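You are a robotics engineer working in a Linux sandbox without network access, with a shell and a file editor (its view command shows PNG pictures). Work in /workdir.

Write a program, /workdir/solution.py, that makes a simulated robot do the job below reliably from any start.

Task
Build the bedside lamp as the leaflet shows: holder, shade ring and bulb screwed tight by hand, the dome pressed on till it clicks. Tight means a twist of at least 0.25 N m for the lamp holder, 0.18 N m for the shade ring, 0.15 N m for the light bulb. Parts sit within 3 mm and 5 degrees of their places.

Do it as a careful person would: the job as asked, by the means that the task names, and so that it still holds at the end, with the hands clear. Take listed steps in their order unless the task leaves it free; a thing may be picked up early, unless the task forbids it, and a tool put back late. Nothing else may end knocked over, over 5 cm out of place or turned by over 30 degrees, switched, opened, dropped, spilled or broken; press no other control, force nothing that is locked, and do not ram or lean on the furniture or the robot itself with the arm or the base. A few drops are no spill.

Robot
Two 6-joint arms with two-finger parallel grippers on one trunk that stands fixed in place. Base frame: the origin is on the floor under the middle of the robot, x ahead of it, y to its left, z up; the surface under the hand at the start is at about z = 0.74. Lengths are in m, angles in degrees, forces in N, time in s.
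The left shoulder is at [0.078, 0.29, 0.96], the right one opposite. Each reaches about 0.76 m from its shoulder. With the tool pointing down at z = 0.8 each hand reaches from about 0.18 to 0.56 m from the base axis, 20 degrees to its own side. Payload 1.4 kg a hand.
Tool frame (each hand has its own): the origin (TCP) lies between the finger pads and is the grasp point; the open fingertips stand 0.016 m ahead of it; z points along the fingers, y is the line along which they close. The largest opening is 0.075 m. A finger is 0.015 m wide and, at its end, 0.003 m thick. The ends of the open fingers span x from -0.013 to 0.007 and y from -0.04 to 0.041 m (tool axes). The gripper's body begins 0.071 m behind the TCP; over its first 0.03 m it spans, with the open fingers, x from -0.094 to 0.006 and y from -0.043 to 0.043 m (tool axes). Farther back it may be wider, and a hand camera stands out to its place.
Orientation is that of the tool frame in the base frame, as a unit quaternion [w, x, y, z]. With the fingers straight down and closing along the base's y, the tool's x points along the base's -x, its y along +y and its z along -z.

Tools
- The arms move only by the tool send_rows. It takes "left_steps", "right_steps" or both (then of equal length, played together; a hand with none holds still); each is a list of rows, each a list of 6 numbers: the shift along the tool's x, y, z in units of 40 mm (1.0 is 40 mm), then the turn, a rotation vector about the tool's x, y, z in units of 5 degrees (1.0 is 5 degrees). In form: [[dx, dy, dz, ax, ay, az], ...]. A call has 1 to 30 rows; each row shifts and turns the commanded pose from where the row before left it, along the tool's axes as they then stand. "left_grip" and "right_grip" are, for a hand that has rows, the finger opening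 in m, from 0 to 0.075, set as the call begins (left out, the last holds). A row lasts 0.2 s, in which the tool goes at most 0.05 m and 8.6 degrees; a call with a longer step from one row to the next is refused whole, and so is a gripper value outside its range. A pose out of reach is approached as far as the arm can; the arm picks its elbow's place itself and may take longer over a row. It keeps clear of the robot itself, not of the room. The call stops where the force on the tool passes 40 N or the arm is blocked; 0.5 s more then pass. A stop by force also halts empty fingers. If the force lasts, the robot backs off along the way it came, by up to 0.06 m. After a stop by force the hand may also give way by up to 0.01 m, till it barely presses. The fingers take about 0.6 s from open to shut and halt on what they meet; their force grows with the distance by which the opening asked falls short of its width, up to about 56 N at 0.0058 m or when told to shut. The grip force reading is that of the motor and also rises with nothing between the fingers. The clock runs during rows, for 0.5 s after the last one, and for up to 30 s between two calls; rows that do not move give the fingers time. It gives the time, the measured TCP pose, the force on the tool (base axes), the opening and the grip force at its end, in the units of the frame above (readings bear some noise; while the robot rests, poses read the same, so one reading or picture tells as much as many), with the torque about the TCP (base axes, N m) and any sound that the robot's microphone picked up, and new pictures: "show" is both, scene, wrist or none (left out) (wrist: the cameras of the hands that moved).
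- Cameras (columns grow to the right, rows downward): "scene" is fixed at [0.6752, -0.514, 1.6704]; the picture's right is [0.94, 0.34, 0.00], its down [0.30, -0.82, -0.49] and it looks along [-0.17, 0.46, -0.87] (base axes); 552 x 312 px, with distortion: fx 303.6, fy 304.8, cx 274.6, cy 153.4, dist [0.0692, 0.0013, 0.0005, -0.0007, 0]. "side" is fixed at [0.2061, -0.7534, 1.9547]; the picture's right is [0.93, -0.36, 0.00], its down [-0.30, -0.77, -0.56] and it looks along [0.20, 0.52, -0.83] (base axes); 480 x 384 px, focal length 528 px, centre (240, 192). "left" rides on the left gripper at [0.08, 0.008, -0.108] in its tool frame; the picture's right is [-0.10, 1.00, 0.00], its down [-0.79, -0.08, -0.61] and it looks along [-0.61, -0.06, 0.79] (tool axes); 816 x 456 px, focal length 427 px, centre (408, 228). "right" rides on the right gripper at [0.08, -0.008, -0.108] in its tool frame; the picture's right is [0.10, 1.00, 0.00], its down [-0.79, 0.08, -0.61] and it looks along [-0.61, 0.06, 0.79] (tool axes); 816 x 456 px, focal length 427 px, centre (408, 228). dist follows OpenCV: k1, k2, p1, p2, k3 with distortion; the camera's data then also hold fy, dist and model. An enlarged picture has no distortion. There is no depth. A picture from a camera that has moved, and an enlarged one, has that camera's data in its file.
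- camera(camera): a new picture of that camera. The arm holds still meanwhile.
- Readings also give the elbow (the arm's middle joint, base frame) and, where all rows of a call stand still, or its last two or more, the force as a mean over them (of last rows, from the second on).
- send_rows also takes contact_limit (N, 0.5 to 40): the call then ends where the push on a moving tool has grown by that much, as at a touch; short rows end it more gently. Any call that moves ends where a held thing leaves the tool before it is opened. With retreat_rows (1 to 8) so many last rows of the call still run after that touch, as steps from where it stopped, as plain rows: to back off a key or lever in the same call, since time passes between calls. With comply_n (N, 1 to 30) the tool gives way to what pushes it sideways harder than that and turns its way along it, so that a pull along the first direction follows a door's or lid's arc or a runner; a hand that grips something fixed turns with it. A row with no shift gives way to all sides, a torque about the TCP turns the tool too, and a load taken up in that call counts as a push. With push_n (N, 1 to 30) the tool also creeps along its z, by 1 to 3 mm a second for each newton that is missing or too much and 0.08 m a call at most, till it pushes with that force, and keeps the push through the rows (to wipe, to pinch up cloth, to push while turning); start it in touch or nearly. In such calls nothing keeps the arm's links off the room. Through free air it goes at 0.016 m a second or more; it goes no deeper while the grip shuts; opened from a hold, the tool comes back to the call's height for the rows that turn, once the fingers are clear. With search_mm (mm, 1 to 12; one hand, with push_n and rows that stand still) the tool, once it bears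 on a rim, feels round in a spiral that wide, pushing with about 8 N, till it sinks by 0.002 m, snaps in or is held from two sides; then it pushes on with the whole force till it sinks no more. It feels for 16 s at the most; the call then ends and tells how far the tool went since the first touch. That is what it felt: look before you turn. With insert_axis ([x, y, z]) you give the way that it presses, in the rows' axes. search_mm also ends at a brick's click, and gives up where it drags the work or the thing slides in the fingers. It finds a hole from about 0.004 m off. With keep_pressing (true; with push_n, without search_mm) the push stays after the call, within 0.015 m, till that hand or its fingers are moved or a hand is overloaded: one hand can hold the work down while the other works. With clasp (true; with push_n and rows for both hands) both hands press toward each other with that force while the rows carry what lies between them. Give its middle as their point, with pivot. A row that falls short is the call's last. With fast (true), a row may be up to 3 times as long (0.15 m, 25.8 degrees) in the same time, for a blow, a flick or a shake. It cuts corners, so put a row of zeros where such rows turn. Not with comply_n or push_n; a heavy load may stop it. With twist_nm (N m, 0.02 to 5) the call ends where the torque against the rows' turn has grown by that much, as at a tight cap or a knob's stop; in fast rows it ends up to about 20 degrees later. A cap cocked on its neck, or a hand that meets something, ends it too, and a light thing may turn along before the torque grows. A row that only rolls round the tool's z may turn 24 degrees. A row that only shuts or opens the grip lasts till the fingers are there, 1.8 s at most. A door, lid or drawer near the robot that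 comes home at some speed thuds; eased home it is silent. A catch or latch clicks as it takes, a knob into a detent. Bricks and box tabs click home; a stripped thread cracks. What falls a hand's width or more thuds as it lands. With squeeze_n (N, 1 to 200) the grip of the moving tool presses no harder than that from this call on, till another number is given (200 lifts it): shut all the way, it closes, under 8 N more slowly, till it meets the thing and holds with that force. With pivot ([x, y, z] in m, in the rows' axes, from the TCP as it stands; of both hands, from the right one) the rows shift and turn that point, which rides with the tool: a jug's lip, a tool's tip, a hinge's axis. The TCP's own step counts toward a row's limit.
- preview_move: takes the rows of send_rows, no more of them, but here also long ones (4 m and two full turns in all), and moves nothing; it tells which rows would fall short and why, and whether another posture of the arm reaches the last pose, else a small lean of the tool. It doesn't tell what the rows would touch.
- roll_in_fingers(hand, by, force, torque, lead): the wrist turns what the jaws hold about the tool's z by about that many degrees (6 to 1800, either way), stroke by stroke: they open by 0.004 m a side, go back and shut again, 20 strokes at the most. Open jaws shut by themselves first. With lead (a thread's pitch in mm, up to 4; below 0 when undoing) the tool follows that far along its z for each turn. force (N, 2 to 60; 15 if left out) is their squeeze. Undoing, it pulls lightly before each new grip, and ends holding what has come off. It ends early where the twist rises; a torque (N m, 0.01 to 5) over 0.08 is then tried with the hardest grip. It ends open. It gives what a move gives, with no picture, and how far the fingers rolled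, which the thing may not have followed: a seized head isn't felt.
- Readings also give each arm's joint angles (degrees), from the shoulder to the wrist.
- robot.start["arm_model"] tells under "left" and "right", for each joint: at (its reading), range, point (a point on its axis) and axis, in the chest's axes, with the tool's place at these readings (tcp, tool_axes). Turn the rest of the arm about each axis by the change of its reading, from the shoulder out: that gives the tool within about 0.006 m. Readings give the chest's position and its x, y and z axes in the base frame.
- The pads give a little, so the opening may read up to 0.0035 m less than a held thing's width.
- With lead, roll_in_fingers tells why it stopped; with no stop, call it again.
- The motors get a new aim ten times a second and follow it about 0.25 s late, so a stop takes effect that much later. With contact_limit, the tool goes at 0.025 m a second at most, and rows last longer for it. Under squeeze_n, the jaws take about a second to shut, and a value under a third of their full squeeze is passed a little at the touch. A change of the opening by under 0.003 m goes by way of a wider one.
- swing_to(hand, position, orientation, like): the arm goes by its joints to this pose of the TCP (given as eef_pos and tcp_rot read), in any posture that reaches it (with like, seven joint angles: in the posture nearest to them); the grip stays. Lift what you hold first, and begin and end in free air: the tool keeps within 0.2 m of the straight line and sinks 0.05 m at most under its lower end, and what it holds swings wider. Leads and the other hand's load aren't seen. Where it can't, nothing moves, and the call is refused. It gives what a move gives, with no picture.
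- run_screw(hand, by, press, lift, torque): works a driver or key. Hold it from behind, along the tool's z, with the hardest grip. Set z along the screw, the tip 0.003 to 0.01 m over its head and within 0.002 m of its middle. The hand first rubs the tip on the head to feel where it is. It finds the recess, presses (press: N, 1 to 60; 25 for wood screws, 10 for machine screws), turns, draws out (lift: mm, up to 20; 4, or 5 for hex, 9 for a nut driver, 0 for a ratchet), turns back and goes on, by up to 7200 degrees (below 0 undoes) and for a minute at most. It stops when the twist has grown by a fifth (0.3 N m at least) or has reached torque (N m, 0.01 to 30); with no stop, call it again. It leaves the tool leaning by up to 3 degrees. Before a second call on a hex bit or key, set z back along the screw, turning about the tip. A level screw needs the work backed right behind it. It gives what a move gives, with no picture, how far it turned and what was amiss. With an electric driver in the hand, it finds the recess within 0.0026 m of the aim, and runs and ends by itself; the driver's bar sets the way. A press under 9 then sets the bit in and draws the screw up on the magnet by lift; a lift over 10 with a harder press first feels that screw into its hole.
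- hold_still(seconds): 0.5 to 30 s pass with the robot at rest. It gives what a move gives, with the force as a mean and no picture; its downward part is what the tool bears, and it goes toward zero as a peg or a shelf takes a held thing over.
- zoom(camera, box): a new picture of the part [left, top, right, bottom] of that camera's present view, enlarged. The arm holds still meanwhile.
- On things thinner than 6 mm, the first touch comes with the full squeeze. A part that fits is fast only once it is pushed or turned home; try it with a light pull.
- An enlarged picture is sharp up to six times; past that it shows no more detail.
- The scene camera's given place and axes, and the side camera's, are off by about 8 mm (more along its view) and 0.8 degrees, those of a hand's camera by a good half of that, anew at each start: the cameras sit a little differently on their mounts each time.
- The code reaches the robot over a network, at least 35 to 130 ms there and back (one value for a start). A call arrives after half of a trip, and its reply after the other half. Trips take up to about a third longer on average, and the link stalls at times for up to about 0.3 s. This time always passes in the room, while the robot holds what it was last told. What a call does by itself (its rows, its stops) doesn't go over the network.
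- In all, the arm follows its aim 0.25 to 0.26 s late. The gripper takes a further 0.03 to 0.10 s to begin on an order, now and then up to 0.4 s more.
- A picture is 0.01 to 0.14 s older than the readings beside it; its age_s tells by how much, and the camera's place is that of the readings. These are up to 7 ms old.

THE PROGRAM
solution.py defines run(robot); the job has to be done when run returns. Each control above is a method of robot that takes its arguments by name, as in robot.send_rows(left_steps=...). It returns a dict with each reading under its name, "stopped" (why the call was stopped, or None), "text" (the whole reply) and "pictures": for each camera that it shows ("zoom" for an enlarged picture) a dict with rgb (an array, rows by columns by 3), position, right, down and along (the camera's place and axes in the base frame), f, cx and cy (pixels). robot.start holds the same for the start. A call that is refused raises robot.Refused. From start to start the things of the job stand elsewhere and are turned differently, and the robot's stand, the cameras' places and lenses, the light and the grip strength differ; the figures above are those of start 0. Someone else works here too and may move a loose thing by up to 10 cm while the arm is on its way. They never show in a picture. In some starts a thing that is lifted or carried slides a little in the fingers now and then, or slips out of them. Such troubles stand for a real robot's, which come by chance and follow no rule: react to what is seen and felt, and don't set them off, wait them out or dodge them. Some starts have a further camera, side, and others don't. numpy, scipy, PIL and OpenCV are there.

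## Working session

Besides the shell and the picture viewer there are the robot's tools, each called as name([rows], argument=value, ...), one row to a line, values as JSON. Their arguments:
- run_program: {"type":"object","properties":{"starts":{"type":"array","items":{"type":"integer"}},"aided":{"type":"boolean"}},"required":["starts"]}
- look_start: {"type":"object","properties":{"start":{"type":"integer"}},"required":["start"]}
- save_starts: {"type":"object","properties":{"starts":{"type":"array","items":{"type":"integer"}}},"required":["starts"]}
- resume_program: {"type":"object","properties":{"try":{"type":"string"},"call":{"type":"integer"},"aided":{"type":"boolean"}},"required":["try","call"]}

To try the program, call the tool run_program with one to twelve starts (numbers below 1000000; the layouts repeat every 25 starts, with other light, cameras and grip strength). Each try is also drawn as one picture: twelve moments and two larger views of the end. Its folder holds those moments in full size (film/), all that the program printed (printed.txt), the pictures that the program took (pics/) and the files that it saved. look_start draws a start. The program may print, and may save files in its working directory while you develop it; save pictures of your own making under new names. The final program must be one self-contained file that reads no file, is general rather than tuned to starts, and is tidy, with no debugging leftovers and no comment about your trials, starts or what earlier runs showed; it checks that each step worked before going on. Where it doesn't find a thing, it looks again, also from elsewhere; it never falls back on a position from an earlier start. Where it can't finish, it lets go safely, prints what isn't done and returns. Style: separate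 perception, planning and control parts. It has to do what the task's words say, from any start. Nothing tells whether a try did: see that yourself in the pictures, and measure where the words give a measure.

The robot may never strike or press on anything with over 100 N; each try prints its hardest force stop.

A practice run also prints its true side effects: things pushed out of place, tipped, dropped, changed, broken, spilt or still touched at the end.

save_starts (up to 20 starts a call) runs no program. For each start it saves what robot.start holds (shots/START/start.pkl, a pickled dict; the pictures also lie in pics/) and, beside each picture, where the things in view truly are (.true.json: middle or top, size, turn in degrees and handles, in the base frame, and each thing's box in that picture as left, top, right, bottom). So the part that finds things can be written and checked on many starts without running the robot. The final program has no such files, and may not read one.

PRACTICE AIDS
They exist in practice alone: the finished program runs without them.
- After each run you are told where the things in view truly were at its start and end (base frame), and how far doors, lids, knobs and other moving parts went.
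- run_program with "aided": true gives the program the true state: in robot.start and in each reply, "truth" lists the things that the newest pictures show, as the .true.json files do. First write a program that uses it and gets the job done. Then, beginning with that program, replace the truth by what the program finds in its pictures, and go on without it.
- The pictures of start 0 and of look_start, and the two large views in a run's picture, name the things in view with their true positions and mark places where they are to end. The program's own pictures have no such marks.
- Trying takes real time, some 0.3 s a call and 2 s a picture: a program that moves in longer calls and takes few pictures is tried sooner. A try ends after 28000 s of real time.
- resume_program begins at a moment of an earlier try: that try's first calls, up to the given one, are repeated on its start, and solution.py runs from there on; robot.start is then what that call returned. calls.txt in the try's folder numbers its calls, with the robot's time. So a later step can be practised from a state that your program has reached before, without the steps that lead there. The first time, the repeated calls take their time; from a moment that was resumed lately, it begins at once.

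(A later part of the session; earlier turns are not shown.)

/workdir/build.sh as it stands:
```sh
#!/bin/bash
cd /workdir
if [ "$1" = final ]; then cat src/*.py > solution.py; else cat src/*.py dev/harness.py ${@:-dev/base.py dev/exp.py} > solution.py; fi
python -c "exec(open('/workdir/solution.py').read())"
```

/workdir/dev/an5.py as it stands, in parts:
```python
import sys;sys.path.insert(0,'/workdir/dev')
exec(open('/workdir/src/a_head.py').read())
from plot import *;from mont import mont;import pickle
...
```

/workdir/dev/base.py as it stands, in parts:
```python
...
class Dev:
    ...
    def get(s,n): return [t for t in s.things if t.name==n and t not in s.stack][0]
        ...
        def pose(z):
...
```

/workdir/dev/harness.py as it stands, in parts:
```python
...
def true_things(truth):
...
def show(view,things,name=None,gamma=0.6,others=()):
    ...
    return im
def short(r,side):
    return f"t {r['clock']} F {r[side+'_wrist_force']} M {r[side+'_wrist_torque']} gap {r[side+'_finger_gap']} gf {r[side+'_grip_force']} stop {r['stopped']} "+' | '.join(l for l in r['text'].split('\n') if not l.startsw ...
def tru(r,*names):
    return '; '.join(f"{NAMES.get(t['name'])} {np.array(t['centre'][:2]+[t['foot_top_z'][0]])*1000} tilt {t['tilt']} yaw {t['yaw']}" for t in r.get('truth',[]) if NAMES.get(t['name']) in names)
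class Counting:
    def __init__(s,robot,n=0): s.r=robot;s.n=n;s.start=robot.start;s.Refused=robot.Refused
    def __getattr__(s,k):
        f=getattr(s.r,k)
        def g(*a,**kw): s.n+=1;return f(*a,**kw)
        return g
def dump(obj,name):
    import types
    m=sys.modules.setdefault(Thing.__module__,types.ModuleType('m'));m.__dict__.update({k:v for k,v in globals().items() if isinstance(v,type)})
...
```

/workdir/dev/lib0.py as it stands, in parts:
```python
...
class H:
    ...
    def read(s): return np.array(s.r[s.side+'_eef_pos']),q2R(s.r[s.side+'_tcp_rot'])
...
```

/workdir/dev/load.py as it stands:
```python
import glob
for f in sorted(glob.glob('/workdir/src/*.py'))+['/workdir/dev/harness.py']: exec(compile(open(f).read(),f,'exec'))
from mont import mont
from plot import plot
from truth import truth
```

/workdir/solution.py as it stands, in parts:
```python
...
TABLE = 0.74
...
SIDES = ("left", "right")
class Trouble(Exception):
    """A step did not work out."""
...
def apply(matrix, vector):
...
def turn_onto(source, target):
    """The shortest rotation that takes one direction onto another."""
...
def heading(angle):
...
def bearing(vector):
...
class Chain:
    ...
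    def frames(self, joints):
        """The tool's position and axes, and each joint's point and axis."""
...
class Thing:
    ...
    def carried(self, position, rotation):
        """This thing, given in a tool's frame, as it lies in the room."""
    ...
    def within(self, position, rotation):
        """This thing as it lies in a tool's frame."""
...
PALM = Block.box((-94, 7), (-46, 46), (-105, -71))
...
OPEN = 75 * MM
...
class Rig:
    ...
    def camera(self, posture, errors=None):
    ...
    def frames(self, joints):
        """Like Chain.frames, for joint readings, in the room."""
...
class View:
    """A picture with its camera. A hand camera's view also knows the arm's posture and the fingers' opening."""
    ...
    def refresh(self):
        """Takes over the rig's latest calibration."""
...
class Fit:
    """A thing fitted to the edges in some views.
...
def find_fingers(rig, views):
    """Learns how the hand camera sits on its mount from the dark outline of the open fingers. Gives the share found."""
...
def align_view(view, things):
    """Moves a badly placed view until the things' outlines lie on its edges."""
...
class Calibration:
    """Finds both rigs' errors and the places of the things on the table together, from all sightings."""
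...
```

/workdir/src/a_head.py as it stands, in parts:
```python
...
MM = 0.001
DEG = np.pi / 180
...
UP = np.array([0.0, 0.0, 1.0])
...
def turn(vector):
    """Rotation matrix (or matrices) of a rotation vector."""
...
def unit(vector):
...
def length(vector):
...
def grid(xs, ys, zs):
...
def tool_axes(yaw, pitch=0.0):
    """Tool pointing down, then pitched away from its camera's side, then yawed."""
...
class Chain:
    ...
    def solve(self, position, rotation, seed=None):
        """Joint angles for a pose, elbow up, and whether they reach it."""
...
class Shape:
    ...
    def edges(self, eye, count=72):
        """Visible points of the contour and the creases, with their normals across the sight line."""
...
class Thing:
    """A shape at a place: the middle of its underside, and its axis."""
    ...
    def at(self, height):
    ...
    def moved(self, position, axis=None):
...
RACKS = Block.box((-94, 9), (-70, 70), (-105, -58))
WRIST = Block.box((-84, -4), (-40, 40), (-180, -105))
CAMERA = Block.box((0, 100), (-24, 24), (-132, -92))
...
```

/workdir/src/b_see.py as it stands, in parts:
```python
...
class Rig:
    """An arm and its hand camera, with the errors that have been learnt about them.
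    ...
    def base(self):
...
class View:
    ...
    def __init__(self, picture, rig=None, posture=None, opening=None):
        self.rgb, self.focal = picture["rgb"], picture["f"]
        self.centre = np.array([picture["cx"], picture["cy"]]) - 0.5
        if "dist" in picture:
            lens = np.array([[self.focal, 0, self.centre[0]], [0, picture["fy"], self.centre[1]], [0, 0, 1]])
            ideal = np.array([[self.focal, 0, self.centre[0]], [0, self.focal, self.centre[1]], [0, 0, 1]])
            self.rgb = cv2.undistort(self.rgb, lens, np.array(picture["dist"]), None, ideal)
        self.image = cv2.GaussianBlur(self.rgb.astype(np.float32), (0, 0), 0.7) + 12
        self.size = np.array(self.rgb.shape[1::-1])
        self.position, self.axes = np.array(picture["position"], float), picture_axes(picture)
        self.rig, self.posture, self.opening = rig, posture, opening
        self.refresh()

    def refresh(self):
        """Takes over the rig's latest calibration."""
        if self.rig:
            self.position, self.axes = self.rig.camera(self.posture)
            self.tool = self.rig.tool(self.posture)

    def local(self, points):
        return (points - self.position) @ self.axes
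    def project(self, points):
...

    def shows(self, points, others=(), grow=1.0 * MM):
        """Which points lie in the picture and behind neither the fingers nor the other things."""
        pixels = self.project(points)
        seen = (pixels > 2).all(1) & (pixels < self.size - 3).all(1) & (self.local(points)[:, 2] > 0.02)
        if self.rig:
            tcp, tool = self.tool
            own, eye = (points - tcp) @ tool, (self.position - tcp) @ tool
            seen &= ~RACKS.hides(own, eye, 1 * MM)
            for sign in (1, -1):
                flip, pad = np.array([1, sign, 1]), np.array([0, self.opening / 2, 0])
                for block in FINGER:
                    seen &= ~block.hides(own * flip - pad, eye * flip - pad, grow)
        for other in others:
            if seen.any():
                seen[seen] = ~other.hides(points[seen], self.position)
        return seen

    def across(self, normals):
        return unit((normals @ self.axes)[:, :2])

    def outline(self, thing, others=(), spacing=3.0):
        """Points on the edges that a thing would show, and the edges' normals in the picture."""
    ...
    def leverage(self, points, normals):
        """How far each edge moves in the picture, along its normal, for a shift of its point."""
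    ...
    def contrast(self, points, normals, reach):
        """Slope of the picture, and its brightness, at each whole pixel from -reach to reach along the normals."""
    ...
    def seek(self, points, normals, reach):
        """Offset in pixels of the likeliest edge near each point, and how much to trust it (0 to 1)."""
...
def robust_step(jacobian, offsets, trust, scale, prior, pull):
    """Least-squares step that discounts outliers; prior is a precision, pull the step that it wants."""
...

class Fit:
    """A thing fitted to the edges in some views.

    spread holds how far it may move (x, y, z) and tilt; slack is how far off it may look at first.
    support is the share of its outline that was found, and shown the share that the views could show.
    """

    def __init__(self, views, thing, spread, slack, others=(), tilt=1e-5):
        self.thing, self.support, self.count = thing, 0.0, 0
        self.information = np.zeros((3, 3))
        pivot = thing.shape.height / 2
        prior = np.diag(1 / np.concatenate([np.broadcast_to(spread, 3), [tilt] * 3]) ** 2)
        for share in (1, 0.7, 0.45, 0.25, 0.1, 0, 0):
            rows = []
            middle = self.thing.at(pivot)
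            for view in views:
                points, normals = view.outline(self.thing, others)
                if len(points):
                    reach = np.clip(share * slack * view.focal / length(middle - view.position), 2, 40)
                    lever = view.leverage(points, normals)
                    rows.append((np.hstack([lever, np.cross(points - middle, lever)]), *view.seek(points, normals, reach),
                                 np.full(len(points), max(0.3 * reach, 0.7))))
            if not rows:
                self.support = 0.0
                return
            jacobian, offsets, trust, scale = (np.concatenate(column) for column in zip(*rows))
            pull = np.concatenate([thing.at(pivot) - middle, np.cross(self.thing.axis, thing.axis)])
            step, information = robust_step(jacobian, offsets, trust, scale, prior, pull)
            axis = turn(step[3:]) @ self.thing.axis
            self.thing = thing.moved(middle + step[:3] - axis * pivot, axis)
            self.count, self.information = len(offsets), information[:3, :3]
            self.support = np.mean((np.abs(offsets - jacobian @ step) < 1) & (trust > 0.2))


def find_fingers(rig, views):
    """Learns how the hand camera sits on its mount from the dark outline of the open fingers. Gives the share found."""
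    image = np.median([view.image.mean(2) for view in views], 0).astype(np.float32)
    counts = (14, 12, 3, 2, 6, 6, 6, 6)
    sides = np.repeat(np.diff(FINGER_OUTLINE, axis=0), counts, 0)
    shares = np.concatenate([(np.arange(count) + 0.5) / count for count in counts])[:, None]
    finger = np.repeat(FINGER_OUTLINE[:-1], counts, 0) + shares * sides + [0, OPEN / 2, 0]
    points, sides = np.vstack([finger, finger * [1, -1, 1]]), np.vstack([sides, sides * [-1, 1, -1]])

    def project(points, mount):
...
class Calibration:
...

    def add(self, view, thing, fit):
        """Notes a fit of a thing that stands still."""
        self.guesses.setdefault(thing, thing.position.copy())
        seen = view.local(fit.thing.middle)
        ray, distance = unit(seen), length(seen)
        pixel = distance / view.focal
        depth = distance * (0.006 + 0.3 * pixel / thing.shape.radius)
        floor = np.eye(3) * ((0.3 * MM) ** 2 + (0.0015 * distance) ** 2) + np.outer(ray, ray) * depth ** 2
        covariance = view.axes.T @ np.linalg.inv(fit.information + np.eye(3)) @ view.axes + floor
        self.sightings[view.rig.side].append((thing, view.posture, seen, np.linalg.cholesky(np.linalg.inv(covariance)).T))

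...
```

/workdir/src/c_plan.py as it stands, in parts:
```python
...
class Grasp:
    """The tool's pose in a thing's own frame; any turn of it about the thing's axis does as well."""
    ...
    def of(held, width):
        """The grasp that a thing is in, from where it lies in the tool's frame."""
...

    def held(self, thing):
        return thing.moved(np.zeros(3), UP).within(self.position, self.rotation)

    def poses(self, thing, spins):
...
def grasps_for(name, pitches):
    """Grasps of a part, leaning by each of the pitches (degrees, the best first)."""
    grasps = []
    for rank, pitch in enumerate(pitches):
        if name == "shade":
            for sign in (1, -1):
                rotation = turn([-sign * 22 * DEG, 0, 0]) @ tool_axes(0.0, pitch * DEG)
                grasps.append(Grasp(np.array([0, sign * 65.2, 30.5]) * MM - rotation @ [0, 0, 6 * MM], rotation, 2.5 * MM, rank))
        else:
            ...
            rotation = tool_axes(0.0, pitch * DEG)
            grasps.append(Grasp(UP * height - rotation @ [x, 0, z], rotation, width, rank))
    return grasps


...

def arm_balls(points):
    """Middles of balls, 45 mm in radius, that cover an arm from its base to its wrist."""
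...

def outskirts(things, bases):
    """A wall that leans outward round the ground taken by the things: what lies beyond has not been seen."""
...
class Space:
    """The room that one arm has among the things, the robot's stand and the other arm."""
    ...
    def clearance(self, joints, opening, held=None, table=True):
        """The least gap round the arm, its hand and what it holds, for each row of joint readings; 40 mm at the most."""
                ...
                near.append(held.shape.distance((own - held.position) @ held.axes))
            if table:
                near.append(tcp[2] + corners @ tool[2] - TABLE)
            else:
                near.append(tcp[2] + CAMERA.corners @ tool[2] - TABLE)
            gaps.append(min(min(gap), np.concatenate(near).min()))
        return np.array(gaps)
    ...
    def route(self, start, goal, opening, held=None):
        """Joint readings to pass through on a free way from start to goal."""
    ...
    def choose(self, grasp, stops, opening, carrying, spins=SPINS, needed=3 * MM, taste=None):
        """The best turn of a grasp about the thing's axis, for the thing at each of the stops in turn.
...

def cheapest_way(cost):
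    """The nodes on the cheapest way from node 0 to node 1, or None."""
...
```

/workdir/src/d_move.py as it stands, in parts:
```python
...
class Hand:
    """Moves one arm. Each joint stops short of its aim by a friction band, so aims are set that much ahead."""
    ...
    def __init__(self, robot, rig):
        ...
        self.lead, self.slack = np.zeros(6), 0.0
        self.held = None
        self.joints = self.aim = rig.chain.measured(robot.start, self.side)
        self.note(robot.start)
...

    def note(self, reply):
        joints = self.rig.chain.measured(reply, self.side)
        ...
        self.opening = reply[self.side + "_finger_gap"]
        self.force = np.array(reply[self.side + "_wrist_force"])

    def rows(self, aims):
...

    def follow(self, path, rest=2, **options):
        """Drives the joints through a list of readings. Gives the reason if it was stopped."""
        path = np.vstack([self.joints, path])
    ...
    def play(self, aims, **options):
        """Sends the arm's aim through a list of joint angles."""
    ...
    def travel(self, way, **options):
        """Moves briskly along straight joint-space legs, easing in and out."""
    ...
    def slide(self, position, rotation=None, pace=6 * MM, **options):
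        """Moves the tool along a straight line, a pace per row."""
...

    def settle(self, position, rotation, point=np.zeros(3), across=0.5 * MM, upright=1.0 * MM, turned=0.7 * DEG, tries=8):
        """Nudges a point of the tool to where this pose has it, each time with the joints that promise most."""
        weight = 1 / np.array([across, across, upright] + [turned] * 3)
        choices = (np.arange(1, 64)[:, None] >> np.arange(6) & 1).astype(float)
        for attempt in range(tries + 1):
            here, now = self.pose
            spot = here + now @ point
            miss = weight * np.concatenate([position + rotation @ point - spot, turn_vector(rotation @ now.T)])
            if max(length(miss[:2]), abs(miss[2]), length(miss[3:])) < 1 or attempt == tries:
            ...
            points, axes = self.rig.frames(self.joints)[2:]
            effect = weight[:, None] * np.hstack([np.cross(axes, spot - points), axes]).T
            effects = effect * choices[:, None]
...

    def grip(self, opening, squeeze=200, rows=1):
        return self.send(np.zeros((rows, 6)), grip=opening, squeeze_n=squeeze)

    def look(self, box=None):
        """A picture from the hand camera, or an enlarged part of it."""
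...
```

resume_program(try="020_start20", call=73, aided=true)

```text
start 20: the program ran to its end; ended at 168 s after 10 calls; force stops 0; side effects: none; picture: runs/021_start20/film.png
truly, at the start (base frame, m): lamp foot middle [0.321, -0.145, 0.811], turned 150.0 degrees; foot cover middle [0.317, 0.029, 0.757], turned 16.0 degrees; brass collar middle [0.53, 0.187, 0.745], turned -168.0 degrees; wooden sleeve middle [0.494, 0.109, 0.76], turned 138.0 degrees; green bead middle [0.541, -0.026, 0.752], turned 152.0 degrees; brass collar middle [0.521, 0.045, 0.745], turned 52.0 degrees; dark spacer middle [0.348, 0.186, 0.745], turned -177.0 degrees; lamp shade middle [0.588, -0.427, 0.76], turned -72.0 degrees; lamp holder middle [0.306, -0.273, 0.762], turned -77.0 degrees; shade ring middle [0.42, -0.397, 0.748], turned -96.0 degrees; light bulb middle [0.291, -0.355, 0.778], turned 6.0 degrees; opal dome middle [0.361, -0.597, 0.778], turned 130.0 degrees; bulb stand middle [0.31, -0.392, 0.751], turned -107.0 degrees
truly, at the end (base frame, m): lamp foot middle [0.321, -0.145, 0.811], turned 150.0 degrees; foot cover middle [0.317, 0.029, 0.757], turned 16.0 degrees; brass collar middle [0.53, 0.187, 0.745], turned -168.0 degrees; wooden sleeve middle [0.494, 0.109, 0.76], turned 138.0 degrees; green bead middle [0.541, -0.026, 0.752], turned 152.0 degrees; brass collar middle [0.521, 0.045, 0.745], turned 52.0 degrees; dark spacer middle [0.348, 0.186, 0.745], turned -177.0 degrees; lamp shade middle [0.588, -0.427, 0.76], turned -72.0 degrees; lamp holder middle [0.259, -0.043, 0.761], turned -75.0 degrees; shade ring middle [0.42, -0.397, 0.748], turned -96.0 degrees; light bulb middle [0.291, -0.355, 0.778], turned 6.0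 degrees; opal dome middle [0.361, -0.597, 0.778], turned 130.0 degrees; bulb stand middle [0.31, -0.392, 0.751], turned -107.0 degrees
t 159.7 F [0.7, 0.4, 0.1] M [-0.01, 0.01, -0.02] gap 0.0005 gf 0.1 stop the jaws are shut, and hold nothing fingers rolled: 0.0 | strokes: 0 | stopped: the jaws are shut, and hold nothing
foot [ 321. -145.  740.] tilt 0 yaw 150.0; holder [259. -43. 727.] tilt 100 yaw -75.0
t 161.9 F [-1.1, -1.1, 0.6] M [-0.04, 0.02, 0.0] gap 0.0005 gf 0.0 stop the jaws are shut, and hold nothing fingers rolled: 0.0 | strokes: 0 | stopped: the jaws are shut, and hold nothing
foot [ 321. -145.  740.] tilt 0 yaw 150.0; holder [259. -43. 727.] tilt 100 yaw -75.0
t 164.0 F [-0.1, 0.3, 0.1] M [-0.01, 0.01, 0.01] gap 0.0005 gf 0.0 stop the jaws are shut, and hold nothing fingers rolled: 0.0 | strokes: 0 | stopped: the jaws are shut, and hold nothing
foot [ 321. -145.  740.] tilt 0 yaw 150.0; holder [259. -43. 727.] tilt 100 yaw -75.0
t 166.2 F [-0.2, -0.9, 0.3] M [-0.02, 0.05, 0.04] gap 0.0005 gf 0.0 stop the jaws are shut, and hold nothing fingers rolled: 0.0 | strokes: 0 | stopped: the jaws are shut, and hold nothing
foot [ 321. -145.  740.] tilt 0 yaw 150.0; holder [259. -43. 727.] tilt 100 yaw -75.0
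t 168.4 F [0.0, -0.3, 0.6] M [-0.02, 0.02, -0.01] gap 0.0005 gf 0.1 stop the jaws are shut, and hold nothing fingers rolled: 0.0 | strokes: 0 | stopped: the jaws are shut, and hold nothing
foot [ 321. -145.  740.] tilt 0 yaw 150.0; holder [259. -43. 727.] tilt 100 yaw -75.0
```

```bash
cd /workdir; cp -r src /workdir/dev/src_old1; python - <<'E'
p='src/a_head.py';s=open(p).read()
s+='''

class Gripper:
    """A hand at a pose, as something that stands in a camera's way."""

    def __init__(self, pose, opening, grow, blocks=(RACKS, WRIST, CAMERA)):
        self.pose, self.opening, self.grow, self.blocks = pose, opening, grow, blocks

    def hides(self, points, eye):
        tcp, tool = self.pose
        points, eye, pad = (points - tcp) @ tool, (eye - tcp) @ tool, np.array([0, self.opening / 2, 0])
        return np.any([block.hides(points, eye, self.grow) for block in self.blocks] +
                      [block.hides(points * flip - pad, eye * flip - pad, self.grow)
                       for block in FINGER for flip in ([1, 1, 1], [1, -1, 1])], 0)
'''
open(p,'w').write(s)
p='src/b_see.py';s=open(p).read()
s=s.replace('''            self.tool = self.rig.tool(self.posture)
''','''            self.tool = self.rig.tool(self.posture)
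            self.blinds = [Gripper(self.tool, self.opening, 0.8 * MM, [RACKS])]
''')
s=s.replace('''        self.rig, self.posture, self.opening = rig, posture, opening
''','''        self.rig, self.posture, self.opening, self.blinds = rig, posture, opening, []
''')
a=s.index("    def shows(");b=s.index("    def across(")
s=s[:a]+'''    def shows(self, points, others=()):
        """Which points lie in the picture and behind neither the fingers nor the other things."""
        pixels = self.project(points)
        seen = (pixels > 2).all(1) & (pixels < self.size - 3).all(1) & (self.local(points)[:, 2] > 0.02)
        for other in [*self.blinds, *others]:
            if seen.any():
                seen[seen] = ~other.hides(points[seen], self.position)
        return seen

'''+s[b:]
a=s.index("class Fit:");b=s.index("def find_fingers")
s=s[:a]+'''class Fit:
    """Things that move as one, fitted to the edges in a view.

    spread tells how far they may be from where they are thought to be (x, y, z), and tilt how far they may lean.
    point is where the first thing's axis is found at the pivot's height, and covariance how sure that is.
    support is the share of the outline that was found, out of count points.
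    """

    def __init__(self, view, things, spread, others=(), tilt=1e-5, pivot=None):
        self.view, self.things, self.others = view, list(things), list(others)
        self.pivot = things[0].shape.height / 2 if pivot is None else pivot
        self.support, self.count = 0.0, 0
        spread = np.concatenate([np.broadcast_to(spread, 3), [tilt] * 3])
        prior, self.covariance = np.diag(spread ** -2), np.diag(spread[:3] ** 2)
        start, upright = self.point, self.thing.axis
        if not self.trace():
            return
        self.shift(np.concatenate([self.search(spread[:3]), np.zeros(3)]))
        sway = np.clip(2 * tilt * things[0].shape.radius * view.focal / length(start - view.position), 4, 14)
        for reach, afresh in ((sway, True), (0.7 * sway, False), (0.5 * sway, False), (2, True), (2, False)):
            if afresh and not self.trace():
                return
            lever = view.leverage(self.points, self.normals)
            jacobian = np.hstack([lever, np.cross(self.points - self.point, lever)])
            offsets, trust = view.seek(self.points, self.normals, reach)
            pull = np.concatenate([start - self.point, np.cross(self.thing.axis, upright)])
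            step, information = robust_step(jacobian, offsets, trust, max(0.3 * reach, 0.7), prior, pull)
            self.shift(step)
        self.count, self.covariance = len(offsets), np.linalg.inv(information + prior)[:3, :3]
        self.support = np.mean((np.abs(offsets - jacobian @ step) < 1) & (trust > 0.2))

    @property
    def thing(self):
        return self.things[0]

    @property
    def point(self):
        return self.thing.at(self.pivot)

    def trace(self):
        outlines = [self.view.outline(thing, [t for t in self.things if t is not thing] + self.others) for thing in self.things]
        self.points, self.normals = (np.concatenate(column) for column in zip(*outlines))
        return len(self.points) >= 8

    def shift(self, step):
        pivot, rotation = self.point, turn(step[3:])
        self.points = pivot + step[:3] + (self.points - pivot) @ rotation.T
        self.things = [t.moved(pivot + step[:3] + rotation @ (t.position - pivot), rotation @ t.axis) for t in self.things]

    def search(self, spread):
        """The shift, out to three spreads, that lays most of the outline on edges."""
        lever = self.view.leverage(self.points, self.normals) * spread
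        ways = np.linalg.svd(lever, full_matrices=False)[2][:2]
        pixels = np.abs(lever @ ways.T).max(0)
        steps = grid(*[np.linspace(-3, 3, 2 * int(np.clip(2 * size, 1, 22)) + 1) for size in pixels], [0])[:, :2]
        steps = steps[length(steps) < 3.01]
        reach = int(3 * length(pixels)) + 2
        strength = np.minimum(np.divide(*self.view.contrast(self.points, self.normals, reach)), 0.08)
        strength = cv2.GaussianBlur(strength, (0, 0), max(1.0, pixels.max() / 12), sigmaY=0.01)
        merit = strength[np.arange(len(lever)), np.rint(steps @ ways @ lever.T).astype(int) + reach].mean(1)
        return steps[(merit * (1 - 0.02 * length(steps) ** 2)).argmax()] @ ways * spread


def gauge(pairs):
    """How far the first fit's point lies from the second's, from such pairs of fits in several views. Gives its covariance too."""
    precision, weighted = np.eye(3) / (20 * MM) ** 2, np.zeros(3)
    for first, second in pairs:
        ray = unit(first.point - first.view.position)
        weight = np.linalg.inv(first.covariance + second.covariance + np.eye(3) * (0.1 * MM) ** 2 + np.outer(ray, ray) * (2 * MM) ** 2)
        precision, weighted = precision + weight, weighted + weight @ (first.point - second.point)
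    return np.linalg.solve(precision, weighted), np.linalg.inv(precision)


'''+s[b:]
s=s.replace("np.linalg.inv(fit.information + np.eye(3)) @ view.axes","fit.covariance @ view.axes")
s=s.replace('''    def add(self, view, thing, fit):
        """Notes a fit of a thing that stands still."""
''','''    def add(self, thing, fit):
        """Notes a fit of a thing that stands still."""
        view = fit.view
''')
open(p,'w').write(s)
E
cat > dev/t2.py <<'E'
exec(open('/workdir/dev/load.py').read())
# reach tables
st=pickle.load(open('/workdir/shots/20/start.pkl','rb'));rig=Rig(st,'right');print(rig.base,rig.chain.points)
for name,z in(('holder',.872),('bulb',.89),('dome',.925)):
  for R in(.36,.42,.48,.54,.6):
    o=[]
    for p in(0,10,20,30,40,50):
        g=grasps_for(name,[p])[0];t=Thing(name,[rig.base[0]+R,rig.base[1],z+.015]);sp=np.arange(-140,141,4)*DEG
        q,room=rig.solve(*g.poses(t,sp));ok=room>4*DEG
        # longest run
        r=max((len(x) for x in ''.join('1' if k else '0' for k in ok).split('0')));o.append(f'{p}:{max(r-1,0)*4}')
    print(name,R,*o)
for z in(.80,.835):
  for p in(30,45,55,65):
    g=Grasp(np.zeros(3),tool_axes(0.,p*DEG),0);Rs=np.arange(.25,.8,.01)
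    q,room=rig.solve(rig.base*[1,1,0]+Rs[:,None]*[1,0,0]+UP*z,np.tile(g.rotation,(len(Rs),1,1)));print(z,p,Rs[room>3*DEG][[0,-1]]*100)
E
OMP_NUM_THREADS=1 python dev/t2.py
```

```text
[ 0.1 -0.3  0.9] [[ 0.1 -0.3  0.9]
 [ 0.1 -0.3  1. ]
 [ 0.1 -0.3  1.2]
 [ 0.3 -0.2  1.2]
 [ 0.4 -0.2  1.2]
 [ 0.3 -0.2  1.1]]
holder 0.36 0:232 10:224 20:216 30:200 40:192 50:176
holder 0.42 0:232 10:224 20:216 30:192 40:184 50:168
holder 0.48 0:12 10:136 20:160 30:160 40:160 50:160
holder 0.54 0:0 10:0 20:0 30:112 40:128 50:136
holder 0.6 0:0 10:0 20:0 30:0 40:72 50:104
bulb 0.36 0:232 10:224 20:208 30:192 40:176 50:168
bulb 0.42 0:40 10:192 20:176 30:168 40:168 50:160
bulb 0.48 0:0 10:0 20:120 30:144 40:152 50:152
bulb 0.54 0:0 10:0 20:0 30:88 40:120 50:128
bulb 0.6 0:0 10:0 20:0 30:0 40:48 50:96
dome 0.36 0:0 10:112 20:144 30:152 40:152 50:144
dome 0.42 0:0 10:0 20:112 30:136 40:144 50:144
dome 0.48 0:0 10:0 20:0 30:104 40:128 50:136
dome 0.54 0:0 10:0 20:0 30:0 40:88 50:112
dome 0.6 0:0 10:0 20:0 30:0 40:0 50:72
0.8 30 [25. 61.]
0.8 45 [25. 67.]
0.8 55 [29. 70.]
0.8 65 [32. 73.]
0.835 30 [25. 60.]
0.835 45 [25. 66.]
0.835 55 [28. 70.]
0.835 65 [32. 73.]
```

```bash
cd /workdir; python - <<'E'
p='src/c_plan.py';s=open(p).read()
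s=s.replace("rotation, 2.5 * MM, rank))","rotation, 2.5 * MM, 0.6 * rank))").replace("rotation, width, rank))","rotation, width, 0.6 * rank))")
s=s.replace('''    def held(self, thing):''','''    @property
    def retreat(self):
        """The way, in the tool's frame, along which the hand comes and goes."""
        return unit(self.rotation[2] - 0.7 * UP)

    def held(self, thing):''')
a=s.index("def cheapest_way")
s=s[:a].rstrip()+'''

    def sweep(self, grasp, thing):
        """The longest clockwise turn of a grasp about the thing's axis, as joint readings 6 degrees apart."""
        joints, room = self.rig.solve(*grasp.poses(thing, -np.arange(0, 360, 6) * DEG))
        free = room > 4 * DEG
        free[free] = self.clearance(joints[free], grasp.opening) > 8 * MM
        first = np.argmin(free)
        joints, free = np.roll(joints, -first, 0), np.roll(free, -first)
        run = max(np.split(np.arange(len(free)), np.flatnonzero(~free)), key=len)
        return joints[run[1:]]

    def lookout(self, target, elevation, partner, blinds, joints_now):
        """Joint readings from which the hand camera sees a point well, across the sight line from the partner's camera."""
        around, distance, rise = grid(np.arange(-60, 61, 12) * DEG, [0.24, 0.28, 0.33, 0.39], np.array([0, 8, 18]) * DEG).T
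        around = around + bearing(self.rig.base - target)
        eyes = target + distance[:, None] * apply(turn(np.multiply.outer(around, UP)) @ turn(np.multiply.outer(elevation + rise, [0, -1, 0])), [1, 0, 0])
        rotations = tool_axes(around + np.pi, 57 * DEG - elevation - rise)
        joints, room = self.rig.solve(eyes - rotations @ self.rig.eye, rotations)
        merit = 3 * np.sin(around - bearing(partner - target)) ** 2 - 5 * distance - 2 * rise - 0.3 * length(joints - joints_now)
        for k in sorted(np.flatnonzero(room > 3 * DEG), key=lambda k: -merit[k]):
            if not any(blind.hides(target[None], eyes[k])[0] for blind in blinds) and self.clearance(joints[k], OPEN)[0] > 0.03:
                return joints[k]
        raise Trouble("the %s camera has no place to watch from" % self.rig.side)


def deepest(held, radius):
    """How far a rod may rise through a held part, from its underside, before it nears the hand's body."""
    heights = np.arange(0, 0.15, MM)
    rod = held.at(heights[:, None])
    return heights[np.cumprod(np.min([block.distance(rod) for block in (PALM, WRIST, CAMERA)], 0) > radius + 6 * MM) > 0][-1]


'''+s[a:]
open(p,'w').write(s)

p='src/d_move.py';s=open(p).read()
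s=s.replace('''    def follow(self, path, rest=2, **options):
        """Drives the joints through a list of readings. Gives the reason if it was stopped."""''','''    def follow(self, path, rest=2, **options):
        """Drives the joints through a list of readings, keeping up the present strain. Gives the reason if it was stopped."""''')
s=s.replace('''    def grip(self,''','''    @property
    def fall(self):
        """How the held part's underside moves for each radian of the shoulder's lowering joint."""
        points, axes = self.rig.frames(self.joints)[2:]
        return np.cross(axes[1], self.load.position - points[1])

    def sink(self, depth):
        """Lowers the held part by the shoulder alone, which keeps it on a known line; the other joints are left to yield."""
        self.lead, self.aim, aim = self.lead * [0, 1, 0, 0, 0, 0], self.aim - self.lead * [1, 0, 1, 1, 1, 1], self.aim
        self.aim, eased = aim, self.aim
        step = np.array([0, -depth / self.fall[2], 0, 0, 0, 0])
        lead = np.sign(step) * self.band
        self.play(np.linspace(eased + 0.8 * (lead - self.lead), eased + lead - self.lead + step, int(abs(depth) / (1.5 * MM)) + 2))
        self.lead = lead

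    def grip(self,''')
s=s.replace('''        self.lead, self.aim, aim = self.lead * [0, 1, 0, 0, 0, 0], self.aim - self.lead * [1, 0, 1, 1, 1, 1], self.aim
        self.aim, eased = aim, self.aim
        step = np.array([0, -depth / self.fall[2], 0, 0, 0, 0])
        lead = np.sign(step) * self.band
        self.play(np.linspace(eased + 0.8 * (lead - self.lead), eased + lead - self.lead + step, int(abs(depth) / (1.5 * MM)) + 2))
        self.lead = lead
''','''        step = np.array([0, -depth / self.fall[2], 0, 0, 0, 0])
        lead = np.sign(step) * self.band
        aim = self.aim + lead - self.lead
        self.lead = lead
        self.play(np.linspace(0.15 * self.aim + 0.85 * aim, aim + step, int(abs(depth) / (1.5 * MM)) + 2))
''')
s=s.replace('''    def note(self, reply):''','''    @property
    def load(self):
        """What the hand holds, as it lies in the room."""
        return self.held.carried(*self.pose)

    @property
    def body(self):
        return Gripper(self.pose, self.opening, 3 * MM)

    def note(self, reply):''')
s=s.replace('''        self.force = np.array(reply[self.side + "_wrist_force"])
''','''        self.force, self.torque = np.array(reply[self.side + "_wrist_force"]), np.array(reply[self.side + "_wrist_torque"])
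''')
s=s.replace("        self.held = None\n","        self.held = self.grasp = None\n")
a=s.index("    def look(")
s=s[:a]+'''    def look(self, target=None, magnification=2.5):
        """A picture from the hand camera, enlarged round a target if one is given."""
        if target is None:
            picture = self.robot.camera(camera=self.side)["pictures"][self.side]
        else:
            whole = self.robot.start["pictures"][self.side]
            position, axes = self.rig.camera(self.posture)
            local, size = (target - position) @ axes, np.array(whole["rgb"].shape[1::-1])
            half = np.round(size / magnification / 2)
            middle = np.clip(np.round(local[:2] / local[2] * whole["f"] + size / 2), half, size - half)
            picture = self.robot.zoom(camera=self.side, box=[int(v) for v in (*(middle - half), *(middle + half))])["pictures"]["zoom"]
        return View(picture, self.rig, self.posture, self.opening)
'''
open(p,'w').write(s)
E
cat > src/e_job.py <<'E'


# ======================================================================================
# The job
# ======================================================================================

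class Step:
    """One step of the leaflet. Heights are given in millimetres above the table.

    seat is where the part's underside ends; it is led in at its own height tip over a mouth of the lamp,
    and is caught once it has sunk by lead_in. watch is the elevation from which the other camera sees that.
    """

    def __init__(self, name, seat, mouth, pitches, tip=0, lead_in=3, watch=12, squeeze=20, twist=None):
        self.name, self.pitches, self.squeeze, self.twist = name, pitches, squeeze, twist
        self.seat, self.mouth, self.tip, self.lead_in, self.watch = seat * MM, mouth * MM, tip * MM, lead_in * MM, watch * DEG


LEANING = (30, 40, 20, 46, 10, 0)
STEPS = [Step("cover", 0, 141.5, (42, 34, 50, 26, 18), tip=18, squeeze=35, watch=8),
         Step("collar", 34.2, 141.5, LEANING),
         Step("sleeve", 45.2, 141.5, LEANING),
         Step("bead", 85.2, 141.5, LEANING),
         Step("collar", 109.2, 141.5, LEANING),
         Step("spacer", 120.2, 141.5, LEANING),
         Step("holder", 132, 141.5, LEANING, twist=0.25),
         Step("shade", 146, 176, (20, 35, 5, 50), watch=35, squeeze=45),
         Step("ring", 148, 176, LEANING, watch=32, twist=0.18),
         Step("bulb", 150, 176, LEANING, watch=32, twist=0.15),
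         Step("dome", 180.5, 185.5, (40, 30, 50, 20, 60), squeeze=45)]


def parked(side):
    return np.array([50 if side == "left" else -50, -5, 110, 50, 90, 0]) * DEG


class Job:
    def __init__(self, robot):
        self.robot = robot
        self.hands = [Hand(robot, Rig(robot.start, side)) for side in SIDES]
        self.calibration = Calibration([hand.rig for hand in self.hands])
        self.loose, self.lamp, self.wall = [], [], np.zeros((0, 3))

    # ---- Knowing where things are ----

    def things(self, *but):
        return [thing for thing in self.loose + self.lamp if thing not in but]

    def partner(self, hand):
        return self.hands[hand is self.hands[0]]

    def look(self, hand, target=None):
        view, partner = hand.look(target), self.partner(hand)
        view.blinds.append(partner.body)
        return view

    def survey(self):
        for hand in self.hands:
            hand.travel([parked(hand.side)], grip=OPEN)
        self.loose = self.first_look()
        self.wall = outskirts(self.loose, [hand.rig.base for hand in self.hands])
        middle = np.mean([thing.position for thing in self.loose], 0)
        for hand in self.hands:
            views = []
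            for joints in survey_postures(hand.rig, middle):
                hand.travel([joints], rest=4)
                views.append(self.look(hand))
            hand.travel([parked(hand.side)])
            found = find_fingers(hand.rig, views)
            for number, view in enumerate(views):
                view.refresh()
                if number < 2:
                    align_view(view, self.loose)
                self.learn(view, 3 * MM)
            log(hand.side, 'fingers', round(found, 2), hand.rig.errors[:6] / DEG, hand.rig.errors[12:18] * 1000)  #dev
        foot = next(thing for thing in self.loose if thing.name == "foot")
        self.loose.remove(foot)
        self.lamp = [foot.moved(foot.position)]

    def learn(self, view, spread=1.5 * MM):
        """Improves the calibration with the loose things that a view shows."""
        for thing in self.loose:
            fit = Fit(view, [thing], spread, self.things(thing))
            if fit.count > 25 and fit.support > 0.55:
                self.calibration.add(thing, fit)
        self.calibration.solve(4)
        view.refresh()

    def shift_lamp(self, shift):
        self.lamp = [thing.moved(thing.position + shift * [1, 1, 0]) for thing in self.lamp]

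    def check_grip(self, hand, view):
        """Finds how the held part lies in the fingers."""
        if abs(hand.opening - hand.grasp.width + 1.5 * MM) > 3 * MM:
            raise Trouble("the %s is not in the fingers" % hand.held.name)
        fit = Fit(view, [hand.load], 1.5 * MM, self.lamp, tilt=4 * DEG)
        log('  inhand', (fit.thing.within(*hand.pose).middle - hand.held.middle) * 1000, np.cross(hand.held.axis, fit.thing.within(*hand.pose).axis) / DEG, 'sup', round(fit.support, 2), fit.count, 'gap', hand.opening * 1000)  #dev
        snap(view, [fit.thing], hand.held.name + '_held')  #dev
        hand.held = fit.thing.within(*hand.pose)

    # ---- Getting about ----

    def space(self, hand, *but, partner_parked=False):
        partner = self.partner(hand)
        return Space(hand.rig, self.things(*but), self.wall, partner.rig.frames(parked(partner.side) if partner_parked else partner.joints))

    def park(self, hand):
        if np.abs(hand.joints - parked(hand.side)).max() > 5 * DEG:
            self.goto(hand, parked(hand.side))

    def goto(self, hand, joints, **options):
        way = self.space(hand).route(hand.joints, joints, max(hand.opening, options.get("grip", 0)), hand.held)
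        if hand.travel(way, **options):
            raise Trouble("the %s arm was stopped on its way" % hand.side)

    def make_room(self, hand, joints):
        """Parks the other arm if it is near where this one is going."""
        partner = self.partner(hand)
        way = np.linspace(hand.joints, joints, 8)
        if Space(hand.rig, [], self.wall[:0], partner.rig.frames(partner.joints)).clearance(way, OPEN, table=None).min() < 0.035:
            self.park(partner)

    # ---- Picking up ----

    def plan_pick(self, things, pitches, stops):
        """The hand, thing, grasp and spin that suit both the picking and the stops that follow."""
        best = None
        for hand in self.hands:
            there = self.space(hand, *self.lamp, *things, partner_parked=True)
            for grasp in grasps_for(things[0].name, pitches):
                later = there.choose(grasp, stops, grasp.opening, False)
                for thing in things if later else ():
                    here = self.space(hand, thing, partner_parked=True)
                    now = here.choose(grasp, [thing, thing.moved(thing.position + UP * 0.04)], grasp.opening, False)
                    if now and (best is None or now[0] + later[0] > best[0]):
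                        best = now[0] + later[0], hand, thing, grasp, now[1]
        if best is None:
            raise Trouble("no hand can take the %s" % things[0].name)
        return best[1:]

    def reach_for(self, hand, thing, grasp, spin):
        """Brings the open fingers round a thing. Gives the thing as this hand sees it."""
        position, rotation = grasp.poses(thing, spin)
        back = rotation @ grasp.retreat
        joints = hand.rig.solve(position + back * 0.05, rotation)[0]
        self.make_room(hand, joints)
        self.goto(hand, joints, grip=grasp.opening, rest=3)
        view = self.look(hand)
        self.learn(view)
        fit = Fit(view, [thing], [4 * MM, 4 * MM, 0.3 * MM], self.things(thing))
        log('PICK', thing.name, hand.side, 'cost', grasp.cost, 'q', joints / DEG, 'local', (fit.thing.position - thing.position) * 1000, 'sup', round(fit.support, 2), fit.count)  #dev
        snap(view, [fit.thing], thing.name + '_hover')  #dev
        if fit.support < 0.45:
            raise Trouble("the %s is not where it was" % thing.name)
        position, rotation = grasp.poses(fit.thing, spin)
        hand.slide(position + back * 8 * MM, rotation)
        hand.slide(position + UP * MM, rotation, pace=3 * MM)
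        hand.settle(position, rotation, across=1 * MM, upright=0.8 * MM, turned=1.2 * DEG)
        log('  at', (hand.pose[0] - position) * 1000, short(hand))  #dev
        return fit.thing

    def take(self, hand, thing, grasp, squeeze):
        """Shuts the fingers on a thing that they stand round."""
        hand.grip(0, squeeze)
        hand.grip(0, squeeze, rows=2)
        held = thing.within(*hand.pose)
        held.position[1] = grasp.held(thing).position[1]
        hand.held, hand.grasp = held, grasp

    def pick(self, things, step, stops):
        hand, thing, grasp, spin = self.plan_pick(things, step.pitches, stops)
        seen = self.reach_for(hand, thing, grasp, spin)
        self.take(hand, seen, grasp, step.squeeze)
        self.loose.remove(thing)
        position, rotation = hand.pose
        for _ in range(2):
            hand.slide(position + UP * 0.035, rotation, rest=3)
            if hand.pose[0][2] > position[2] + 0.03:
                break
        log('  up', (hand.pose[0] - position) * 1000, 'strain', hand.sag / DEG, short(hand))  #dev
        self.check_grip(hand, self.look(hand))
        return hand

    def let_go(self, hand, back=0.05):
        hand.grip(hand.grasp.opening, rows=2)
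        position, rotation = hand.pose
        hand.held = None
        hand.slide(position + rotation @ hand.grasp.retreat * back, rotation, rest=3)

    # ---- Putting a part on the lamp ----

    def on_lamp(self, name, height):
        return Thing(name, self.lamp[0].at(height))

    def upright_pose(self, hand, point, height):
        """The tool's pose that stands the held part upright, with its own height at a point."""
        rotation = turn_onto(hand.load.axis, UP) @ hand.pose[1]
        return point - rotation @ hand.held.at(height), rotation

    def measure(self, hand, step, guess):
        """Where the held part's tip is relative to the lamp's mouth, as both hand cameras see it. guess is the mouth for this arm."""
        partner, pairs = self.partner(hand), []
        for view in (self.look(hand), self.look(partner, guess)):
            own = view.rig is hand.rig
            lamp = [thing.moved(thing.position + guess - self.lamp[0].at(step.mouth)) for thing in self.lamp]
            part = Fit(view, [hand.load], 0.7 * MM if own else 2.5 * MM, lamp + self.loose, 2 * DEG if own else 1 * DEG, step.tip)
            if own:
                hand.held = part.thing.within(*hand.pose)
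            else:
                lamp = [thing.moved(thing.position + part.point - hand.load.at(step.tip)) for thing in lamp]
            mouth = Fit(view, lamp, [2 * MM, 2 * MM, 1 * MM], self.loose + [part.thing], 0.3 * DEG, step.mouth)
            log('    view', 'own' if own else 'obs', (part.point - mouth.point) * 1000, 'sup', round(part.support, 2), part.count, round(mouth.support, 2), mouth.count, 'tilt', part.thing.axis[:2] / DEG)  #dev
            snap(view, [part.thing] + mouth.things, step.name + ('_own' if own else '_obs'))  #dev
            if min(part.support, mouth.support) > 0.3:
                pairs.append((part, mouth))
        offset, covariance = gauge(pairs)
        log('  gauge', offset * 1000, '+-', np.sqrt(np.diag(covariance)) * 1000, 'true', true_offset(self, step), short(hand))  #dev
        return offset

    def lead_in(self, hand, step):
        """Carries the held part over the lamp and lets it into its mouth. Gives the mouth's place for this arm."""
        partner, grasp = self.partner(hand), Grasp.of(hand.held, hand.grasp.width)
        entry = step.mouth - step.tip
        stops = [self.on_lamp(step.name, height) for height in (step.mouth + 0.025, entry, max(step.seat, entry - 0.08))]
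        choice = self.space(hand, *self.lamp, partner_parked=True).choose(grasp, stops, grasp.opening, False)
        if choice is None:
            raise Trouble("the %s cannot be brought to the lamp" % step.name)
        self.make_room(hand, choice[2][0])
        self.goto(hand, choice[2][0], rest=3)
        log('MATE', step.name, choice[2][1] / DEG)  #dev
        view = self.look(hand)
        self.check_grip(hand, view)
        fit = Fit(view, self.lamp, [3 * MM, 3 * MM, 0.5 * MM], self.loose + [hand.load])
        log('  lamp', (fit.thing.position - self.lamp[0].position) * 1000, round(fit.support, 2), fit.count)  #dev
        snap(view, fit.things, 'lamp')  #dev
        self.shift_lamp(fit.thing.position - self.lamp[0].position)
        mouth = self.lamp[0].at(step.mouth)
        post = self.space(partner).lookout(mouth, step.watch, view.position, self.loose, partner.joints)
        if np.abs(post - partner.joints).max() > 3 * DEG:
            self.goto(partner, post, grip=OPEN)
        hand.slide(*self.upright_pose(hand, mouth + UP * (max(step.tip, 6 * MM) + 2 * MM), step.tip))
        for attempt in range(4):
            for _ in range(6):
                offset = self.measure(hand, step, mouth)
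                mouth = hand.load.at(step.tip) - offset
                line = hand.fall / hand.fall[2]
                if length(offset - line * offset[2]) < 0.4 * MM and 0.5 * MM < offset[2] < 9 * MM and hand.load.axis[2] > np.cos(2 * DEG):
                    break
                height = np.clip(offset[2], 3 * MM, 6 * MM)
                position, rotation = self.upright_pose(hand, mouth + line * height, step.tip)
                if length(position - hand.pose[0]) > 6 * MM:
                    hand.slide(position, rotation)
                hand.settle(position, rotation, hand.held.at(step.tip), across=0.3 * MM, upright=1.5 * MM, turned=1 * DEG, along=line)
            hand.sink(offset[2] + step.lead_in + 3 * MM)
            if mouth[2] - hand.load.at(step.tip)[2] < step.lead_in:
                hand.sink(3 * MM)
            log('  sunk', (hand.load.at(step.tip) - mouth) * 1000, short(hand))  #dev
            offset = self.measure(hand, step, mouth)
            if offset[2] < -step.lead_in + 0.5 * MM:
                return hand.load.at(step.tip) - offset
            hand.sink(-10 * MM)
        raise Trouble("the %s did not go on" % step.name)

    def slide_on(self, step):
        """Threads a part on and lets it down to its seat."""
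        hand = self.pick_for(step)
        mouth = self.lead_in(hand, step)
        lowest = max(step.seat + 1 * MM, step.mouth - deepest(hand.held, 5 * MM))
        goal = mouth + UP * (lowest - step.mouth)
        for point in np.linspace(hand.load.position, goal, int(length(goal - hand.load.position) / 0.04) + 2)[1:]:
            hand.slide(*self.upright_pose(hand, point * UP + goal * [1, 1, 0], 0))
            log('  down', (hand.load.position - point) * 1000, short(hand))  #dev
        log('  drop', (lowest - step.seat) * 1000)  #dev
        self.let_go(hand)
        self.lamp.append(self.on_lamp(step.name, step.seat))
        self.check_seat(hand, step)

    def check_seat(self, hand, step):
        view = self.look(hand)
        fit = Fit(view, self.lamp[:-1], [2 * MM, 2 * MM, 1 * MM], self.loose + self.lamp[-1:])
        part = Fit(view, [self.lamp[-1].moved(fit.thing.at(step.seat))], [0.5 * MM, 0.5 * MM, 4 * MM], self.loose + fit.things)
        log('SEAT', step.name, (part.thing.position - fit.thing.at(step.seat)) * 1000, round(part.support, 2), round(fit.support, 2), tru(self.robot.last, 'foot', step.name))  #dev
        snap(view, fit.things + [part.thing], step.name + '_seat')  #dev

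    def pick_for(self, step):
        entry = step.mouth - step.tip
        stops = [self.on_lamp(step.name, height) for height in (step.mouth + 0.025, max(step.seat, entry - 0.08))]
        return self.pick([thing for thing in self.loose if thing.name == step.name], step, stops)
E
python - <<'E'
p='/workdir/src/c_plan.py';s=open(p).read()
s=s.replace('''def arm_balls(''','''def survey_postures(rig, middle):
    """Joint readings from which the hand camera looks over the table in different ways."""
    outward = 1 if rig.side == "left" else -1
    for aside, reach, height, swing, tip in ((0.2, 0.22, 0.97, 0, 0), (0.05, 0.28, 0.95, -25, -10), (0, 0.3, 0.96, 35, -20),
                                             (-0.1, 0.3, 0.97, 0, 15), (0, 0.33, 0.94, 10, -30), (0.1, 0.25, 0.97, -10, -5)):
        target = middle + [0, outward * aside, 0]
        way = bearing(target - rig.base)
        position = (rig.base + heading(way) * reach) * [1, 1, 0] + UP * height
        pitch = np.arctan2(length((target - position)[:2]) + 0.08, height + 0.1 - TABLE) + (tip - 28) * DEG
        joints, room = rig.solve(position, tool_axes(way + outward * swing * DEG, max(pitch, 0)))
        if room > 0:
            yield joints


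def arm_balls(''')
s=s.replace('''            if table:
                near.append(tcp[2] + corners @ tool[2] - TABLE)
            else:
                near.append(tcp[2] + CAMERA.corners @ tool[2] - TABLE)
            gaps.append(min(min(gap), np.concatenate(near).min()))''','''            near.append(tcp[2] + (corners if table else CAMERA.corners) @ tool[2] - TABLE)
            gaps.append(min(min(gap), np.concatenate(near).min()))''')
open(p,'w').write(s)
p='/workdir/src/d_move.py';s=open(p).read()
s=s.replace("turned=0.7 * DEG, tries=8):","turned=0.7 * DEG, along=UP, tries=8):")
s=s.replace('''        """Nudges a point of the tool to where this pose has it, each time with the joints that promise most."""
        weight = 1 / np.array([across, across, upright] + [turned] * 3)
''','''        """Nudges a point of the tool to where this pose has it, each time with the joints that promise most.

        across is the miss allowed beside a steep line of direction along, and upright the miss in height.
        """
        weight = np.diag(1 / np.array([across, across, upright] + [turned] * 3))
        weight[:2, 2] = -along[:2] / along[2] / across
''')
s=s.replace("miss = weight * np.concatenate","miss = weight @ np.concatenate").replace("effect = weight[:, None] * np.hstack","effect = weight @ np.hstack")
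open(p,'w').write(s)
p='/workdir/src/e_job.py';s=open(p).read()
s=s.replace("clearance(way, OPEN, table=None)","clearance(way, OPEN, table=False)")
open(p,'w').write(s)
p='/workdir/dev/harness.py';s=open(p).read()
a=s.index("def short(");b=s.index("def tru(")
s=s[:a]+'''def short(h):
    r=h.reply;side=h.side
    return f"t {r['clock']} F {r[side+'_wrist_force']} M {r[side+'_wrist_torque']} gap {r[side+'_finger_gap']} "+(str(r['stopped'])[:80] if r['stopped'] else '')+' | '.join(l for l in r['text'].split('\\n') if not l.startswith(('left_','right_','chest','clock','left joints','right joints','truth','stopped')))[:200]
T0=time.time()
def log(*a): print(*[round(x,2) if isinstance(x,float) else x for x in a],flush=True)
SN=[0]
def snap(view,things,tag):
    SN[0]+=1;cv2.imwrite(f'v{SN[0]:03d}_{tag}.jpg',show(view,things)[...,::-1],[cv2.IMWRITE_JPEG_QUALITY,92])
    if KEEP:
        import copy;v=copy.copy(view);v.image=None;dump((v,things),f'v{SN[0]:03d}_{tag}.pkl')
KEEP=True
def true_offset(job,step):
    T=true_things(job.robot.last.get('truth',[]));F=[t for t in T if t.name=='foot'] or [t for t in true_things(job.robot.known.values()) if t.name=='foot']
    A=[t for t in T if t.name==step.name]
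    if not F or not A: return None
    m=F[0].at(step.mouth);return min((a.at(step.tip)-m for a in A),key=length)*1000
'''+s[b:]
s=s.replace("        def g(*a,**kw): s.n+=1;return f(*a,**kw)","""        def g(*a,**kw):
            s.n+=1;t=time.time();r=f(*a,**kw);s.spent[k]=s.spent.get(k,0)+np.array([1,time.time()-t])
            if r.get('truth'): s.last=r;s.known.update({t['name']:t for t in r['truth']})
            return r""").replace("s.Refused=robot.Refused","s.Refused=robot.Refused;s.last=robot.start;s.known={t['name']:t for t in robot.start.get('truth',[])};s.spent={}")
open(p,'w').write(s)
E
cat > dev/exp.py <<'E'
Job.first_look=lambda s:true_things(s.robot.start['truth'])
def run(robot):
    robot=Counting(robot);job=Job(robot)
    try:
        job.survey()
        for step in STEPS[:6]: job.slide_on(step)
    finally: log('real',time.time()-T0,'cpu',time.process_time(),robot.spent)
E
sed -i 's#dev/base.py dev/exp.py#dev/exp.py#; s#cat src/\*.py > solution.py#cat src/*.py | grep -v "\#dev$" > solution.py#' build.sh; cat build.sh; ./build.sh
```

```text
#!/bin/bash
cd /workdir
if [ "$1" = final ]; then cat src/*.py | grep -v "#dev$" > solution.py; else cat src/*.py dev/harness.py ${@:-dev/exp.py} > solution.py; fi
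python -c "exec(open('/workdir/solution.py').read())"
```

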